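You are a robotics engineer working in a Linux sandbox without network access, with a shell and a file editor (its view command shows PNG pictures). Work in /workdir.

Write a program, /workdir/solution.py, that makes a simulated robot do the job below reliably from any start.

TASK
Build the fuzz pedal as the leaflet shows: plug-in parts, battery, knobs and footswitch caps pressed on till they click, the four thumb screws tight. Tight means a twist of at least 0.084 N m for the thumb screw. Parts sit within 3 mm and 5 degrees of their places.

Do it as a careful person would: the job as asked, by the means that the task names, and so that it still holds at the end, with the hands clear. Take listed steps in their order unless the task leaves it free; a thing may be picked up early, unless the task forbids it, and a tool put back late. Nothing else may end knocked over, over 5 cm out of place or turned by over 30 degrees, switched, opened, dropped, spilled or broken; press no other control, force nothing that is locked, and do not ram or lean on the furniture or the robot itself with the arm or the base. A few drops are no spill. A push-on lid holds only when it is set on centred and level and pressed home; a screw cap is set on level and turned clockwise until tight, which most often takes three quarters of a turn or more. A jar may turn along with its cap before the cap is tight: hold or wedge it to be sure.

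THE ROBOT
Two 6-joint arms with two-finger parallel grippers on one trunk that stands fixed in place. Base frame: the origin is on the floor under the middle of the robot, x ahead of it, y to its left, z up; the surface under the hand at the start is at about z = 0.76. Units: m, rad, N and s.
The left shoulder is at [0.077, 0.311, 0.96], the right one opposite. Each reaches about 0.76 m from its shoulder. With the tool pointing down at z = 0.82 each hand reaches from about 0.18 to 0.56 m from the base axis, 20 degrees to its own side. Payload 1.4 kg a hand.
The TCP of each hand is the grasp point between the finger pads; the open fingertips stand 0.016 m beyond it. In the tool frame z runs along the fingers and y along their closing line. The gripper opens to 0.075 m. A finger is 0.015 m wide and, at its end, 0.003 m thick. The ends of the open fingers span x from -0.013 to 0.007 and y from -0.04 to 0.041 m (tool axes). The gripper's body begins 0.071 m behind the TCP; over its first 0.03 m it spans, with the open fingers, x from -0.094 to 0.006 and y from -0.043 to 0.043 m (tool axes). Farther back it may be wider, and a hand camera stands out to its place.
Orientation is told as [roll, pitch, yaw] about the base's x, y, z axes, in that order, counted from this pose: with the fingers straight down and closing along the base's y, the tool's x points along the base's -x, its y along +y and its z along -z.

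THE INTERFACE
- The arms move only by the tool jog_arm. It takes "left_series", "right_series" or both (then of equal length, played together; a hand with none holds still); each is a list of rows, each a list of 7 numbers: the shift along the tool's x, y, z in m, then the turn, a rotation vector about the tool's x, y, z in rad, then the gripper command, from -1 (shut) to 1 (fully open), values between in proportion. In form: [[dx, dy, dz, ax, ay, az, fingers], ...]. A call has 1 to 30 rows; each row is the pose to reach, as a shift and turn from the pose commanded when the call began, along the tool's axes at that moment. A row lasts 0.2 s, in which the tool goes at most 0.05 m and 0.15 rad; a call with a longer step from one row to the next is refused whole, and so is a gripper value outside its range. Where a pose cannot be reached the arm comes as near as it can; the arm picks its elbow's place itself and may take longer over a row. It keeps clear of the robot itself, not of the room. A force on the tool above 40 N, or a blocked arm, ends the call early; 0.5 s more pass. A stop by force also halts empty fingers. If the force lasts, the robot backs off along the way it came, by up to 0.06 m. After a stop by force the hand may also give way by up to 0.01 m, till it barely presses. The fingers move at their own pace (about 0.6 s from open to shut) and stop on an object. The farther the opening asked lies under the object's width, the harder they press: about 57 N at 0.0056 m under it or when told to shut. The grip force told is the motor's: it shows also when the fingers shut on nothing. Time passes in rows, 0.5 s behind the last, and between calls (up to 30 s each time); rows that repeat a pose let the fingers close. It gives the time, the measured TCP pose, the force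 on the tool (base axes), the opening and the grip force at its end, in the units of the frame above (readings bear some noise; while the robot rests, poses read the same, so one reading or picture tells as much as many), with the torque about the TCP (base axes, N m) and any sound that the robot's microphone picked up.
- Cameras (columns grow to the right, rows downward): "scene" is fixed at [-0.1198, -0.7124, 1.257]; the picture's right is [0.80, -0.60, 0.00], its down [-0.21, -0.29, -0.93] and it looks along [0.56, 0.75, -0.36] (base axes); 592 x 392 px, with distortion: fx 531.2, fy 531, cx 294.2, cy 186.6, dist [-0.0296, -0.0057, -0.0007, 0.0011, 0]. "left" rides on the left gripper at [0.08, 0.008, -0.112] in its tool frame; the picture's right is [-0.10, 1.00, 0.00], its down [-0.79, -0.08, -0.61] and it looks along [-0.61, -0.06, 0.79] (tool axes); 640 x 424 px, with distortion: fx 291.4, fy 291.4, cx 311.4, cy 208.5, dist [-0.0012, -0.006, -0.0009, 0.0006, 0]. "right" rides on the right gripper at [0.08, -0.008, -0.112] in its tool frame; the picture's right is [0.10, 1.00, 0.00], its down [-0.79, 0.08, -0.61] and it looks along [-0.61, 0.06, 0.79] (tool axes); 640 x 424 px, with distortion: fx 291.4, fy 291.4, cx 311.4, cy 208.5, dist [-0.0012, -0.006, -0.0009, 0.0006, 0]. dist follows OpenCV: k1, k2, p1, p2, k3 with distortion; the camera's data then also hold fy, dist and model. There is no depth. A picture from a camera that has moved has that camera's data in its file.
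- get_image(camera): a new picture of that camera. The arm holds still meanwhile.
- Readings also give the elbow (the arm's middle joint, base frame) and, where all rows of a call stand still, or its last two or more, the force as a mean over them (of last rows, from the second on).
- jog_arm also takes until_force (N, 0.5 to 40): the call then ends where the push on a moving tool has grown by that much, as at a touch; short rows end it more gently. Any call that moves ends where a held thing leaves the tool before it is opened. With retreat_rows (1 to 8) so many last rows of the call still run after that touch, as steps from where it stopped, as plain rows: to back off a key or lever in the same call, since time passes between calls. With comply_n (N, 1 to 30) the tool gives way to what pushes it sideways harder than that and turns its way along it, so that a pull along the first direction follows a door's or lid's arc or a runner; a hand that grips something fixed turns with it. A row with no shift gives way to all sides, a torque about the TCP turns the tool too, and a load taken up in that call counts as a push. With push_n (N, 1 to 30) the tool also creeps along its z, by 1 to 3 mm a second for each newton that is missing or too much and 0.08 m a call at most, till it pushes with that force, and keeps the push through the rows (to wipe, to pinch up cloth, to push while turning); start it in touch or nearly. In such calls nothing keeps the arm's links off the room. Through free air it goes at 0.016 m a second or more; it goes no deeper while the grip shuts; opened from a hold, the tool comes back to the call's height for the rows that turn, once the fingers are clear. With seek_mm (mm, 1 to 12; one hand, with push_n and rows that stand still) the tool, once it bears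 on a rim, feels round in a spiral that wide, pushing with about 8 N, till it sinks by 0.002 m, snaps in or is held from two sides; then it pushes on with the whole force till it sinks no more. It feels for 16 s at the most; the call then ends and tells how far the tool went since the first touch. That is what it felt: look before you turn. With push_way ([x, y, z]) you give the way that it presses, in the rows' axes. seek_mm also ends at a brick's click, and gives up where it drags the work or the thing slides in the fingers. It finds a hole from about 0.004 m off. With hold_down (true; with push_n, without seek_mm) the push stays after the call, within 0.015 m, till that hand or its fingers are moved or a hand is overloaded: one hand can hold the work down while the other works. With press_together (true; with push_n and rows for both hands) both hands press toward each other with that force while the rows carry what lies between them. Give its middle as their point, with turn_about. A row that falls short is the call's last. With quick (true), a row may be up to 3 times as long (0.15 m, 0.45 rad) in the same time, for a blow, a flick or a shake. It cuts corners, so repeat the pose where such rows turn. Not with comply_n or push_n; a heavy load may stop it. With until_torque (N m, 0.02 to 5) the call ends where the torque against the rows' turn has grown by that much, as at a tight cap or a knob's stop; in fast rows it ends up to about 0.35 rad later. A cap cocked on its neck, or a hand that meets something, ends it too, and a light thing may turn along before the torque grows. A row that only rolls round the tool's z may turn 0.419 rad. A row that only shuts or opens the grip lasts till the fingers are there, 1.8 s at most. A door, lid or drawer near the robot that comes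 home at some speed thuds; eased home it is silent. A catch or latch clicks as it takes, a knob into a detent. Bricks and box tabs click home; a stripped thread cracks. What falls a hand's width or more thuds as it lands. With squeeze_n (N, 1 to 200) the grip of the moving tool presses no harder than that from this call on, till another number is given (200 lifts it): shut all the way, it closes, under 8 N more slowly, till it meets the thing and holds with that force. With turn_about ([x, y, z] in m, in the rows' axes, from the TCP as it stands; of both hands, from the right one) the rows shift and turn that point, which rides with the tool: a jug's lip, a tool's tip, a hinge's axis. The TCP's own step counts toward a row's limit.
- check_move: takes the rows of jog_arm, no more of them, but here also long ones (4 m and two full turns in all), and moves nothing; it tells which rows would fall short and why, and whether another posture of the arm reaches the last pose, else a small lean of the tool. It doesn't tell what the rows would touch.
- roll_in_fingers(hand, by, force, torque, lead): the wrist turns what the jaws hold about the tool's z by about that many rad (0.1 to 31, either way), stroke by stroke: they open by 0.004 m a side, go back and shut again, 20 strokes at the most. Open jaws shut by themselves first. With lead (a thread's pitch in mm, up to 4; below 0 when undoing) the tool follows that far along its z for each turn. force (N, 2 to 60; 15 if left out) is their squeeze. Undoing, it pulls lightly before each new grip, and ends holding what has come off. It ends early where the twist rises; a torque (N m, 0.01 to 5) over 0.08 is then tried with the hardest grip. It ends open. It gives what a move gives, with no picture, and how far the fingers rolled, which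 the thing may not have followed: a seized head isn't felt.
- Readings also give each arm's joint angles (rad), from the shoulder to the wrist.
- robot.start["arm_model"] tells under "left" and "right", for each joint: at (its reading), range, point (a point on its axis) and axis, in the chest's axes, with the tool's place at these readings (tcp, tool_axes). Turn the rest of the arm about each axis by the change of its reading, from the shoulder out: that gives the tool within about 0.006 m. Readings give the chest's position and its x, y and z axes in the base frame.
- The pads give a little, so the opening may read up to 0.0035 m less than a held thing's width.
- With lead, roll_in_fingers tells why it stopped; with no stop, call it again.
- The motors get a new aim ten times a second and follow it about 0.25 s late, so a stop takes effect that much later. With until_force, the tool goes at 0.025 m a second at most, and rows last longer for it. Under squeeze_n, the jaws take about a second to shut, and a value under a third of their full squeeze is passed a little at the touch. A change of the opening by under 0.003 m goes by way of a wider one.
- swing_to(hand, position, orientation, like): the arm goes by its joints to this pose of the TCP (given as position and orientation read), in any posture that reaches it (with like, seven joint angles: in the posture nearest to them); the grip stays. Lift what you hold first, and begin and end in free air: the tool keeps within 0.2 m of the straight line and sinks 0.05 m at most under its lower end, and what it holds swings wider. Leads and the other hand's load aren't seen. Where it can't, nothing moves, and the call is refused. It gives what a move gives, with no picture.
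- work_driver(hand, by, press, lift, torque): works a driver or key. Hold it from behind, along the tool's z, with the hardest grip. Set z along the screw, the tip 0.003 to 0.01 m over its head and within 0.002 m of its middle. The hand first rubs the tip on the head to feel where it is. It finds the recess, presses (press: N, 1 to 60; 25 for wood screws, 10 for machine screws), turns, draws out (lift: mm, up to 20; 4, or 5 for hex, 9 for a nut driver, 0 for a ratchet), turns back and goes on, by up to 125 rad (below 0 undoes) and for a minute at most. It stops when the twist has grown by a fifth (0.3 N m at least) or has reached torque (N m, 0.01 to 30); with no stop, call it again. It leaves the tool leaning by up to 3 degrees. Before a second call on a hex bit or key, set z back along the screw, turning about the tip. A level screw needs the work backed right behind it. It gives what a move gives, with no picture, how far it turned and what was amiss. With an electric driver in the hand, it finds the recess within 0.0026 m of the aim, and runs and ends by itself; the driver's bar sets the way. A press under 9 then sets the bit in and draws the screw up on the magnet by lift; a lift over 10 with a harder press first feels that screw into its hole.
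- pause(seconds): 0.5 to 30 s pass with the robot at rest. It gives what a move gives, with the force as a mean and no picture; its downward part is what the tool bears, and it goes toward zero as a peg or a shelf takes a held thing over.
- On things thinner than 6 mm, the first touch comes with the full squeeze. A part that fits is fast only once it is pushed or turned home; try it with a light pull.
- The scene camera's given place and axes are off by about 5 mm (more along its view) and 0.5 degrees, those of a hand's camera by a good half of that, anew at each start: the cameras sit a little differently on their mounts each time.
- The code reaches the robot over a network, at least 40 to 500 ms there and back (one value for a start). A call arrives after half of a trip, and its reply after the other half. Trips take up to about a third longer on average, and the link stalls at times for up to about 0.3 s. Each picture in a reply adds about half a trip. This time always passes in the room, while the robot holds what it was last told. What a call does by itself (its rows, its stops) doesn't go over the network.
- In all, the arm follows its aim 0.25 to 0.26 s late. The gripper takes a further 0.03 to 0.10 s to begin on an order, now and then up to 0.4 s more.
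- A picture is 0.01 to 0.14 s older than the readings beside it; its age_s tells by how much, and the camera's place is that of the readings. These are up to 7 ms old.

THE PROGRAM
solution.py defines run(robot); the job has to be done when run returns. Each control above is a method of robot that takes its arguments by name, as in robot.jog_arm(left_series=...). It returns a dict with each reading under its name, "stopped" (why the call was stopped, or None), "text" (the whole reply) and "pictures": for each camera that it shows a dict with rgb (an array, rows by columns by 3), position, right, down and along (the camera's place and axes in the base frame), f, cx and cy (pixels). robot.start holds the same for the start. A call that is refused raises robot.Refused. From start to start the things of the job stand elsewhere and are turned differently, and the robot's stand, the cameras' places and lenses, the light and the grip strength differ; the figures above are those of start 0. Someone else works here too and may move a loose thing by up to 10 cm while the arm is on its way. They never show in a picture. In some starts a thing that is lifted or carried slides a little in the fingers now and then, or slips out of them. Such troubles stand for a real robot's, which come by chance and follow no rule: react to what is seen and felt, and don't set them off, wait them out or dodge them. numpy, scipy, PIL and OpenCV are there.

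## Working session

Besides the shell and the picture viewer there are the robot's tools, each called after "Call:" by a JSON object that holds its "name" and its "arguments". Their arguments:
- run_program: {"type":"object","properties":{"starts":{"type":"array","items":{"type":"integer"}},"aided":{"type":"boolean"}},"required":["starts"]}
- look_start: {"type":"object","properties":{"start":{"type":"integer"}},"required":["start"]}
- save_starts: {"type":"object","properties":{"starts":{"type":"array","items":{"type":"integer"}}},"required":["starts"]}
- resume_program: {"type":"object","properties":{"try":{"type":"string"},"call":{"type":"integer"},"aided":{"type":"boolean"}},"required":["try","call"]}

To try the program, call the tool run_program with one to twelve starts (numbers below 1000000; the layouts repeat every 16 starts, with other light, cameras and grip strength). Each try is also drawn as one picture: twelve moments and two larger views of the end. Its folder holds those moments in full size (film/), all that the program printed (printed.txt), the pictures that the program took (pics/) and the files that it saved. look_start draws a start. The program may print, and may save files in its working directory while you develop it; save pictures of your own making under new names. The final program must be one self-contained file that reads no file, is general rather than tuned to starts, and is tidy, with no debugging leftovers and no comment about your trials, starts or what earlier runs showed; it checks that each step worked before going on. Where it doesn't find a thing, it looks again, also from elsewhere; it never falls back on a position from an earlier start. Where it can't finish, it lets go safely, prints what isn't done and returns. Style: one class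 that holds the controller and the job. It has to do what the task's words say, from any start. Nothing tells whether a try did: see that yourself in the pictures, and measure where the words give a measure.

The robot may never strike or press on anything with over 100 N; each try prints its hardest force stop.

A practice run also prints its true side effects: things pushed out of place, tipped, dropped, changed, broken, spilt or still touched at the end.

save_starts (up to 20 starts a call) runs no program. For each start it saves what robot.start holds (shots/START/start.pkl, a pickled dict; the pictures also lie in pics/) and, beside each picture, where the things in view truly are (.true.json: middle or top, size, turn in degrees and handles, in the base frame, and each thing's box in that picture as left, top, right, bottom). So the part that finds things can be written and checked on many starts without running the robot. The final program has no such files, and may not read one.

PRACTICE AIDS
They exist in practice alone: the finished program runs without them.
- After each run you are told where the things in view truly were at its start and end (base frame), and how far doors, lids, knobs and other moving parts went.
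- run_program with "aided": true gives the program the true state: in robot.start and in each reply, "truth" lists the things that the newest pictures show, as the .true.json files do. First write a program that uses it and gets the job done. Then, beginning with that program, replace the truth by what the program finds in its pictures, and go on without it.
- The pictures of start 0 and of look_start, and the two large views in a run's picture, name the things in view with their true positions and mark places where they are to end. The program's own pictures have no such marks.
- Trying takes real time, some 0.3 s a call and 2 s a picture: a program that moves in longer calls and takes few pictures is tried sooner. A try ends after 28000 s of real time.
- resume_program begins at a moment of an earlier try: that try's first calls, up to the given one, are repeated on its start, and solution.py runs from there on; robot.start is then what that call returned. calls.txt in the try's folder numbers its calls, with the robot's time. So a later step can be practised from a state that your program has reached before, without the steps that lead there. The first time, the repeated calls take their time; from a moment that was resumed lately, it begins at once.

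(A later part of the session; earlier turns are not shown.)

```bash
cd /workdir; wc -l src/*.py; cat src/a_geom.py src/b_sight.py
```

```text
   287 src/a_geom.py
   171 src/b_sight.py
    58 src/c_const.py
   175 src/c_kit.py
   235 src/d_belief.py
   218 src/e_find.py
   142 src/f_move.py
   326 src/g_handle.py
   312 src/h_job.py
  1924 total
"""Builds the fuzz pedal with the two arms, guided by the hand cameras."""
import functools
import itertools
from types import SimpleNamespace as Record

import cv2
import numpy as np
from scipy.spatial import ConvexHull
from scipy.spatial.transform import Rotation

MM = 0.001
DEG = np.pi / 180
UP = np.array([0.0, 0.0, 1.0])
TOOL_DOWN = np.diag([-1.0, 1.0, -1.0])


# ---------------------------------------------------------------- geometry
# A pose is a 4 x 4 matrix; a step is a shift and a rotation vector, six numbers in all.

def turn(vector):
    return Rotation.from_rotvec(np.array(vector, float)).as_matrix()


def turn_of(matrix):
    return Rotation.from_matrix(matrix).as_rotvec()


def about_z(angle):
    return turn(np.multiply.outer(angle, UP))


def about_y(angle):
    return turn(np.multiply.outer(angle, [0, 1, 0]))


def unit(vector):
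    return vector / (np.linalg.norm(vector, axis=-1, keepdims=True) + 1e-12)


def ramp(value, low, high):
    return np.clip((value - low) / (high - low), 0, 1)


def wrap(angle, period=2 * np.pi):
    return (angle + period / 2) % period - period / 2


def apart(point, others):
    return all(np.linalg.norm((point - other)[:2]) > 10 * MM for other in others)


def frame(position=(0, 0, 0), rotation=np.eye(3)):
    pose = np.zeros(np.broadcast_shapes(np.shape(position)[:-1], np.shape(rotation)[:-2]) + (4, 4))
    pose[..., :3, :3], pose[..., :3, 3], pose[..., 3, 3] = rotation, position, 1
    return pose


def inverse(pose):
    return np.linalg.inv(pose)


def apply(pose, points):
    return np.asarray(points) @ pose[:3, :3].T + pose[:3, 3]


def shifted(pose, shift):
    return frame(pose[..., :3, 3] + shift, pose[..., :3, :3])


def nudged(pose, step):
    """The pose shifted by step[:3] and turned about its own origin by step[3:]."""
    return frame(pose[:3, 3] + step[..., :3], turn(step[..., 3:]) @ pose[:3, :3])


def step_between(start, end):
    return np.r_[end[:3, 3] - start[:3, 3], turn_of(end[:3, :3] @ start[:3, :3].T)]


def yaw_of(pose):
    return np.arctan2(pose[1, 0], pose[0, 0])


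def tilt_of(pose):
    return np.arccos(np.clip(pose[2, 2], -1, 1))


def leaning(yaw, lean):
    """The tool's axes when its fingers point down and lean toward the heading yaw."""
    return about_z(yaw) @ about_y(-np.asarray(lean)) @ TOOL_DOWN


def carried(lever=(0, 0, 0), axes=np.eye(3)):
    """How a step, given along the axes, moves a frame that rides at the lever's end."""
    x, y, z = lever
    jacobian = np.zeros((6, 6))
    jacobian[:3, :3] = jacobian[3:, 3:] = axes
    jacobian[:3, 3:] = np.array([[0, z, -y], [-z, 0, x], [y, -x, 0]]) @ axes
    return jacobian


def doubt(across, height, tilt, yaw):
    """The covariance of a step, from spreads in millimetres and degrees."""
    return np.diag(np.square([across * MM, across * MM, height * MM, tilt * DEG, tilt * DEG, yaw * DEG]))


# ---------------------------------------------------------------- shapes
# A shape is made of convex solids, which hide and block things, and of marks: points on its
# edges, each with its direction, the signed radius if it is on a cylinder's flank, and the
# edge's length if that is straight. Sizes in mm.

def line(start, end, spacing=3.0):
    start, end = np.array(start, float), np.array(end, float)
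    length = np.linalg.norm(end - start)
    count = int(np.clip(length / spacing + 0.37, 2, 24))
    return [Record(marks=[[*(start + (end - start) * (k + 1) / (count + 1)), *unit(end - start), 0, length]
                          for k in range(count)])]


def path(*corners, spacing=3.0):
    return sum((line(a, b, spacing) for a, b in zip(corners, corners[1:])), [])


def rect(x, y, half_x, half_y, z):
    return path(*[(x + a * half_x, y + b * half_y, z) for a, b in ((1, 1), (-1, 1), (-1, -1), (1, -1), (1, 1))])


def circle(x, y, radius, z):
    angles = np.linspace(0, 2 * np.pi, 10 if radius < 3.7 else 18, endpoint=False)
    return [Record(marks=[[x + radius * np.cos(a), y + radius * np.sin(a), z, -np.sin(a), np.cos(a), 0, 0, 0]
                          for a in angles])]


def solid(corners, colour=None):
    return [Record(corners=np.array(corners, float), colour=colour)]


def block(x, y, half_x, half_y, low, high, colour=None):
    return solid(list(itertools.product((x - half_x, x + half_x), (y - half_y, y + half_y), (low, high))), colour)


def peg(x, y, radius, low, high, colour=None, top_radius=None):
    angles = np.linspace(0, 2 * np.pi, 12, endpoint=False)
    return solid([(x + r * np.cos(a), y + r * np.sin(a), z)
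                  for r, z in ((radius, low), (top_radius or radius, high)) for a in angles], colour)


def box(x, y, half_x, half_y, low, high, colour=None, foot=True):
    parts = block(x, y, half_x, half_y, low, high, colour) + rect(x, y, half_x, half_y, high)
    if high - low > 2.7:
        for a, b in itertools.product((x - half_x, x + half_x), (y - half_y, y + half_y)):
            parts += line((a, b, low), (a, b, high), 2.0)
    return parts + (rect(x, y, half_x, half_y, low) if foot else [])


def cylinder(x, y, radius, low, high, colour=None, foot=True, top_radius=None):
    top_radius = top_radius or radius
    flanks = [[x, y, low + (high - low) * share, 0, 0, 1, side * (radius + (top_radius - radius) * share), 0]
              for share in np.linspace(0, 1, 5 if high - low < 7.3 else 7)[1:-1] for side in (-1, 1)]
    return (peg(x, y, radius, low, high, colour, top_radius) + [Record(marks=flanks)]
            + circle(x, y, top_radius, high) + (circle(x, y, radius, low) if foot else []))


def make_shape(parts):
    marks = np.array([mark for part in parts for mark in getattr(part, "marks", [])], float).reshape(-1, 8)
    solids = [part for part in parts if hasattr(part, "corners")]
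    corners = [part.corners * MM for part in solids]
    planes = np.tile([0.0, 0, 0, -1], (14, len(solids), 1))
    skin = []
    for index, points in enumerate(corners):
        hull = ConvexHull(points)
        faces = np.unique(hull.equations.round(6) + 0.0, axis=0)[:14]
        planes[:len(faces), index] = faces
        touching = np.abs(points @ faces[:, :3].T + faces[:, 3]) < 0.01 * MM
        for a, b in zip(*np.nonzero(np.triu(touching.astype(int) @ touching.T >= 2, 1))):
            count = min(int(np.linalg.norm(points[a] - points[b]) / (3 * MM)) + 2, 26)
            skin.append(np.linspace(points[a], points[b], count))
    every = np.vstack(corners)
    return Record(points=marks[:, :3] * MM, ways=marks[:, 3:6], radii=marks[:, 6] * MM,
                  bold=(marks[:, 7] > 62) | (marks[:, 7] < 62).all(), corners=corners,
                  planes=planes.astype(np.float32), skin=np.unique(np.vstack(skin).round(4), axis=0),
                  colours=[part.colour for part in solids], low=every.min(0), high=every.max(0),
                  middle=(every.min(0) + every.max(0)) / 2, reach=np.linalg.norm(np.ptp(every, axis=0)) / 2)


def heights_over(shape, points):
    """For each face of each of the shape's solids, the height of each point over it."""
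    faces = shape.planes.reshape(-1, 4)
    return (faces[:, :3] @ points.T.astype(np.float32) + faces[:, 3:]).reshape(*shape.planes.shape[:2], -1)


def hidden_by(shape, points, eye, margin=-0.15 * MM):
    """Which of the points the shape, grown by the margin, hides from the eye (all in the shape's frame)."""
    heights = heights_over(shape, np.vstack([eye, points])) - np.float32(margin)
    heights = heights[:, ~(heights > 0).all(2).any(0)]
    rate = heights[..., :1] - heights[..., 1:] + np.float32(1e-9)
    cut = -heights[..., 1:] / rate
    return (np.where(rate < 0, cut, 0).max(0) < np.where(rate >= 0, cut, 1).min(0)).any(0)


def clearance(shape, points, enough):
    """About how far the nearest of the points (in the shape's frame) is from the shape."""
    near = points[((points > shape.low - enough) & (points < shape.high + enough)).all(1)]
    return min(heights_over(shape, near).max(0).min(), enough) if len(near) else enough


def gap_between(first, first_pose, second, second_pose, enough):
    relative = inverse(first_pose) @ second_pose
    if np.linalg.norm(apply(relative, second.middle) - first.middle) > first.reach + second.reach + enough:
        return enough
    return min(clearance(first, apply(relative, second.skin), enough),
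               clearance(second, apply(inverse(relative), first.skin), enough))


# ---------------------------------------------------------------- arms
# Joints, as counted here: azimuth, three pitches, the wrist's sideways tilt and its roll.

def make_arm(start, side):
    model = start["arm_model"][side]
    at, limits, points, axes = (np.array(model[key])[[0, 1, 3, 4, 5, 6]] for key in ("at", "range", "point", "axis"))
    points = points + start["chest position"]
    tool = frame(np.add(model["tcp"], start["chest position"]), turn(turn_of(np.array(model["tool_axes"]).T)))
    wrist = points[4] + axes[4] * ((points[5] - points[4]) @ axes[4])
    arm = Record(base=np.r_[points[0, :2], points[1, 2]], offset=np.linalg.norm(points[1, :2] - points[0, :2]),
                 links=np.linalg.norm(np.diff([*points[1:4], wrist], axis=0), axis=1),
                 wrist=apply(inverse(tool), wrist))
    joints = joints_for(arm, tool)
    signs = np.sign((arm_axes(arm, joints)[1] * axes).sum(1))
    arm.limits = np.sort(joints[:, None] + signs[:, None] * (limits - at[:, None]), axis=1)
    return arm


def arm_points(arm, joints):
    """Shoulder, elbow, the forearm's end and the wrist."""
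    out = about_z(joints[..., 0])[..., 0]
    points = [arm.base + out * arm.offset]
    for length, pitch in zip(arm.links, np.cumsum(joints[..., 1:4], -1).T):
        points.append(points[-1] + length * (out * np.sin(pitch)[..., None] + UP * np.cos(pitch)[..., None]))
    return points


def tool_pose(arm, joints):
    angles = np.stack([joints[..., 1:4].sum(-1), joints[..., 4], joints[..., 5]], -1)
    rotation = about_z(joints[..., 0]) @ Rotation.from_euler("YXZ", angles).as_matrix()
    return frame(arm_points(arm, joints)[-1] - rotation @ arm.wrist, rotation)


def joints_for(arm, pose):
    """The joints that give the tool this pose; where it is out of reach, the elbow comes out straight."""
    wrist = pose[..., :3, 3] + pose[..., :3, :3] @ arm.wrist - arm.base
    azimuth = np.arctan2(wrist[..., 1], wrist[..., 0])
    local = about_z(-azimuth) @ pose[..., :3, :3]
    pitch = np.arctan2(local[..., 0, 2], local[..., 2, 2]) % (2 * np.pi)
    upper, fore, last = arm.links
    out = np.hypot(wrist[..., 0], wrist[..., 1]) - arm.offset - last * np.sin(pitch)
    up = wrist[..., 2] - last * np.cos(pitch)
    elbow = np.arccos(np.clip((out ** 2 + up ** 2 - upper ** 2 - fore ** 2) / (2 * upper * fore), -1, 1))
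    shoulder = np.arctan2(out, up) - np.arctan2(fore * np.sin(elbow), upper + fore * np.cos(elbow))
    return np.stack([azimuth, shoulder, elbow, pitch - shoulder - elbow,
                     -np.arcsin(np.clip(local[..., 1, 2], -1, 1)), np.arctan2(local[..., 1, 0], local[..., 1, 1])], -1)


def joint_room(arm, joints):
    """The least angle left to a joint's stop; a nearly straight elbow counts as one."""
    room = np.minimum(joints - arm.limits[:, 0], arm.limits[:, 1] - joints)
    return np.minimum(room.min(-1), joints[..., 2] - 0.4)


def arm_axes(arm, joints):
    """A point on each joint's axis, and that axis."""
    points = arm_points(arm, joints)
    plane = about_z(joints[0])
    axes = [UP, *[plane[:, 1]] * 3, (plane @ about_y(joints[1:4].sum()))[:, 0], tool_pose(arm, joints)[:3, 2]]
    return np.array([arm.base, *points, points[-1]]), np.array(axes)


def arm_jacobian(arm, joints, point):
    points, axes = arm_axes(arm, joints)
    return np.vstack([np.cross(axes, point - points).T, axes.T])


def gravity_loads(arm, joints):
    """Roughly the torque (N m) that the arm's weight puts on each joint."""
    points, axes = arm_axes(arm, joints)
    middles = np.array([*(points[1:3] + points[2:4]) / 2, points[3], points[4],
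                        apply(tool_pose(arm, joints), (-0.04, 0, -0.1))])
    torques = np.cross(middles - points[:, None], -9.8 * np.outer([1.4, 0.9, 0.45, 0.4, 0.7], UP))
    return np.triu((torques * axes[:, None]).sum(2), -1).sum(1)


# ---------------------------------------------------------------- pictures

def make_view(picture):
    """A picture without lens distortion, with the camera's pose as it was read and a field of edge directions."""
    matrix = np.array([[picture["f"], 0, picture["cx"]], [0, picture.get("fy", picture["f"]), picture["cy"]], [0, 0, 1]])
    rgb = cv2.undistort(np.ascontiguousarray(picture["rgb"]), matrix, np.array(picture.get("dist", [0.0] * 5), float))
    rgb = cv2.GaussianBlur(rgb.astype(np.float32), (0, 0), 0.6)
    down, across = np.gradient(np.sqrt(rgb + 8), axis=(0, 1))
    strongest = cv2.dilate((across ** 2 + down ** 2).sum(2), np.ones((3, 3)))[..., None]
    field = np.dstack([(across ** 2 - down ** 2).sum(2), 2 * (across * down).sum(2)]) / (strongest + 0.01)
    field = cv2.GaussianBlur(1.5 * field, (0, 0), 0.7)
    axes = turn(turn_of(np.array([picture["right"], picture["down"], picture["along"]]).T))
    return Record(name="view", rgb=rgb, fields={0: field}, focal=np.diag(matrix)[:2], centre=matrix[:2, 2],
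                  size=np.array(rgb.shape[1::-1]), read=frame(picture["position"], axes))


def edge_field(view, blur):
    level = min((0, 1.5, 3, 6), key=lambda each: abs(each - blur))
    if level not in view.fields:
        view.fields[level] = cv2.GaussianBlur(view.fields[0], (0, 0), level) * np.float32(1 + level / 4)
    return view.fields[level]


def project(view, points):
    local = (np.asarray(points) - view.pose[:3, 3]) @ view.pose[:3, :3]
    return local[..., :2] / np.maximum(local[..., 2:], 1e-3) * view.focal + view.centre


def inside(view, pixels, margin=4):
    return ((pixels > margin) & (pixels < view.size - 1 - margin)).all(-1)


def sample(image, pixels):
    """The image's values at the pixels, which come as an array of rows by columns by 2."""
    return cv2.remap(image, np.clip(pixels, -9, 9999).astype(np.float32), None, cv2.INTER_LINEAR)


def painted(view, shape, pose):
    """For each pixel the number of the shape's solid that it shows, or 0."""
    labels = np.zeros(view.size[::-1], np.uint8)
    solids = [apply(pose, corners) - view.pose[:3, 3] for corners in shape.corners]
    for index in np.argsort([-np.linalg.norm(points.mean(0)) for points in solids]):
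        if (solids[index] @ view.pose[:3, 2]).min() > 0.005:
            outline = cv2.convexHull((project(view, solids[index] + view.pose[:3, 3]) * 8).astype(np.int32))
            cv2.fillConvexPoly(labels, outline, int(index) + 1, shift=3)
    return labels


def silhouette(view, shape, pose, grow, colour=None):
    """A mask of the pixels that the shape's solids cover, or those of them that have this colour."""
    part = Record(corners=[corners for corners, each in zip(shape.corners, shape.colours) if colour in (None, each)])
    return cv2.dilate(painted(view, part, pose), np.ones((2 * grow + 1,) * 2, np.uint8)) > 0


def tint(view, colour):
    """How surely each pixel has this colour, from 0 to 1."""
    if colour not in view.tints:
        logs = np.log(view.rgb + 8)
        hue = np.dstack([logs[..., 0] - logs[..., 1], logs[..., 2] - logs[..., 1]])
        if colour in HUES:
            wanted, least, width = np.array(HUES[colour][:2]), *HUES[colour][2:]
            along = hue @ wanted / (wanted @ wanted)
            stray = hue @ (unit(wanted)[::-1] * [1, -1]) / np.maximum(along, 0.6) / width
            sureness = ramp(along, least - 0.15, least + 0.15) * np.exp(-0.5 * stray ** 4)
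        else:
            around = cv2.medianBlur(view.rgb[::4, ::4].astype(np.uint8), 11 if colour == "silver" else 21)
            around = cv2.resize(around, tuple(view.size)) + 8.0
            light = np.log((view.rgb.mean(2) + 8) / around.mean(2))
            rough = cv2.morphologyEx(light, cv2.MORPH_GRADIENT, np.ones((5, 5))) * ramp(light, -0.6, -0.3)
            thin = cv2.blur(cv2.morphologyEx(light, cv2.MORPH_TOPHAT, np.ones((9, 9))), (3, 3))
            sureness = {"black": ramp(-light, 0.25, 0.6), "cream": ramp(light, 0.25, 0.55), "pins": ramp(thin, 0.08, 0.35),
                        "silver": ramp(light, 0.06, 0.3), "sheen": ramp(np.maximum(light, rough), 0.1, 0.35)}[colour]
            sureness *= 1 - ramp(np.linalg.norm(hue, axis=2), 0.22, 0.42)
            if colour in ("silver", "sheen"):
                sureness *= 1 - cv2.dilate(ramp(hue[..., 0] - np.log(around[..., 0] / around[..., 1]), 0.08, 0.16), np.ones((3, 3)))
        view.tints[colour] = sureness.astype(np.float32)
    return view.tints[colour]


def seen_marks(view, shape, pose, blockers, bold=False, margin=4, index=None):
    """The shape's marks in sight, or those on its long edges: places, pixels and normals in the picture."""
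    eye = view.pose[:3, 3]
    sight = unit(shape.points - apply(inverse(pose), eye))
    points = apply(pose, shape.points + unit(sight[:, [1, 0, 2]] * [-1, 1, 0]) * shape.radii[:, None])
    if index is None:
        index = np.nonzero(inside(view, project(view, points), margin) & ((points - eye) @ view.pose[:3, 2] > 0.02)
                           & (np.abs((sight * shape.ways).sum(1)) < 0.98) & (shape.bold | (not bold)))[0]
        for other, other_pose, grown in [(shape, pose, -0.3 * MM), *blockers]:
            back = inverse(other_pose)
            index = index[~hidden_by(other, apply(back, points[index]), apply(back, eye), grown)]
    pixels, ahead = project(view, [points[index], points[index] + shape.ways[index] @ pose[:3, :3].T * MM])
    return Record(view=view, index=index, points=points[index], pixels=pixels, normals=unit((ahead - pixels)[:, ::-1] * [1, -1]))


def lone_share(marks):
    """How much of a stretch of edge each mark has to itself in the picture."""
    return 1 / np.exp(-np.square(marks.pixels[:, None] - marks.pixels).sum(2) / 9).sum(1)


def mark_jacobian(marks, origin):
    """Pixels that each mark moves along its normal per step of its shape about the origin."""
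    view = marks.view
    local = (marks.points - view.pose[:3, 3]) @ view.pose[:3, :3]
    flat = marks.normals * view.focal / local[:, 2:]
    push = np.c_[flat, -(flat * local[:, :2]).sum(1) / local[:, 2]] @ view.pose[:3, :3].T
    return np.c_[push, np.cross(marks.points - origin, push)]


def edge_agreement(marks, origin, steps, blur):
    """For each step of the shape and each mark, how well an edge runs there: 1 at best, 0 by chance."""
    view, (x, y) = marks.view, marks.normals.T
    moves = np.concatenate([np.broadcast_to(np.eye(3)[:, None], (3, len(x), 3)),
                            np.cross(np.eye(3)[:, None], marks.points - origin), [marks.points - view.pose[:3, 3]]])
    lens = view.pose[:3, :3] @ np.array([[view.focal[0], 0, 0], [0, view.focal[1], 0], [*view.centre, 1]])
    steps = np.c_[steps, np.ones(len(steps))].astype(np.float32)
    u, v, depth = (steps @ (moves @ column).astype(np.float32) for column in lens.T)
    depth = np.maximum(depth, 0.01)
    found = cv2.remap(edge_field(view, blur), u / depth, v / depth, cv2.INTER_LINEAR)
    return found[..., 0] * (x * x - y * y).astype(np.float32) + found[..., 1] * (2 * x * y).astype(np.float32)


def nearest_edges(marks, spread):
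    """For each mark the colour edge that best fits it: its offset in pixels and its weight."""
    steps = np.arange(-int(6 * spread) - 3, int(6 * spread) + 4) / 2
    spots = marks.pixels[:, None] + steps[None, :, None] * marks.normals[:, None]
    colours = sum(sample(marks.view.rgb, spots + side * marks.normals[:, None, ::-1] * [1, -1]) for side in (-1, 0, 1)) / 3
    change = np.linalg.norm(colours[:, 2:] - colours[:, :-2], axis=2) / np.sqrt(colours.mean(axis=(1, 2))[:, None] + 8)
    before, here, after = change[:, :-2], change[:, 1:-1], change[:, 2:]
    peak = (here > before) & (here >= after) & (here > 0.22)
    places = steps[2:-2] + np.where(peak, (before - after) / np.minimum(4 * (before + after - 2 * here), -1e-6), 0)
    merit = np.where(peak, here / (here + 0.7), 0) * np.exp(-0.5 * (places / spread) ** 2)
    best = (np.arange(len(merit)), merit.argmax(1))
    return places[best], merit[best]


def match(sights, shape, start, covariance):
    """Fits a shape to the edges in the sights (pairs of view and blockers), from a pose known that well."""
    def look(bold=False):
        return [marks for marks in (seen_marks(view, shape, pose, blockers, bold) for view, blockers in sights)
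                if len(marks.index) > 2]

    def jacobian():
        return np.vstack([mark_jacobian(marks, pose[:3, 3]) for marks in seen])

    pose, prior = start, np.linalg.inv(covariance)
    seen, spread, random = look(), covariance, np.random.default_rng(0)
    for attempt in range(9):
        play = np.sqrt(((jacobian() @ spread) * jacobian()).sum(1).mean()) if seen else 0
        if play < 0.9:
            break
        seen = play > 3 and look(bold=True) or look()
        steps = random.normal(size=(int(min(300 * play, 2500)), 6)) @ np.linalg.cholesky(spread).T
        steps[0] = 0
        away = steps + step_between(start, pose)
        scores = sum(edge_agreement(marks, pose[:3, 3], steps, play / 3).sum(1) for marks in seen)
        best = steps[np.argsort(((away @ prior) * away).sum(1) / 2 - scores)[:12]]
        pose, spread = nudged(pose, best[0]), spread * 0.12 + (best - best[0]).T @ (best - best[0]) / 30
    for spread in (1.3, 1.0, 0.8, 0.7, None):
        seen = look() if spread in (1.3, 0.7) else [seen_marks(marks.view, shape, pose, [], index=marks.index) for marks in seen]
        if not seen:
            return Record(pose=pose, count=0, support=0.0, merit=0.0)
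        rows = jacobian()
        offsets, weights = np.hstack([nearest_edges(marks, spread or 0.7) for marks in seen])
        information, pull = rows.T @ (rows * weights[:, None]) / 0.3, rows.T @ (weights * offsets) / 0.3
        if spread:
            pose = nudged(pose, np.linalg.solve(information + prior, pull - prior @ step_between(start, pose)))
    agreement = np.hstack([edge_agreement(marks, pose[:3, 3], np.zeros((1, 6)), 0)[0] for marks in seen])
    return Record(pose=pose, information=information, pull=pull, count=len(agreement), support=agreement.mean(),
                  merit=(agreement - 0.2) @ np.hstack([lone_share(marks) for marks in seen]))
```

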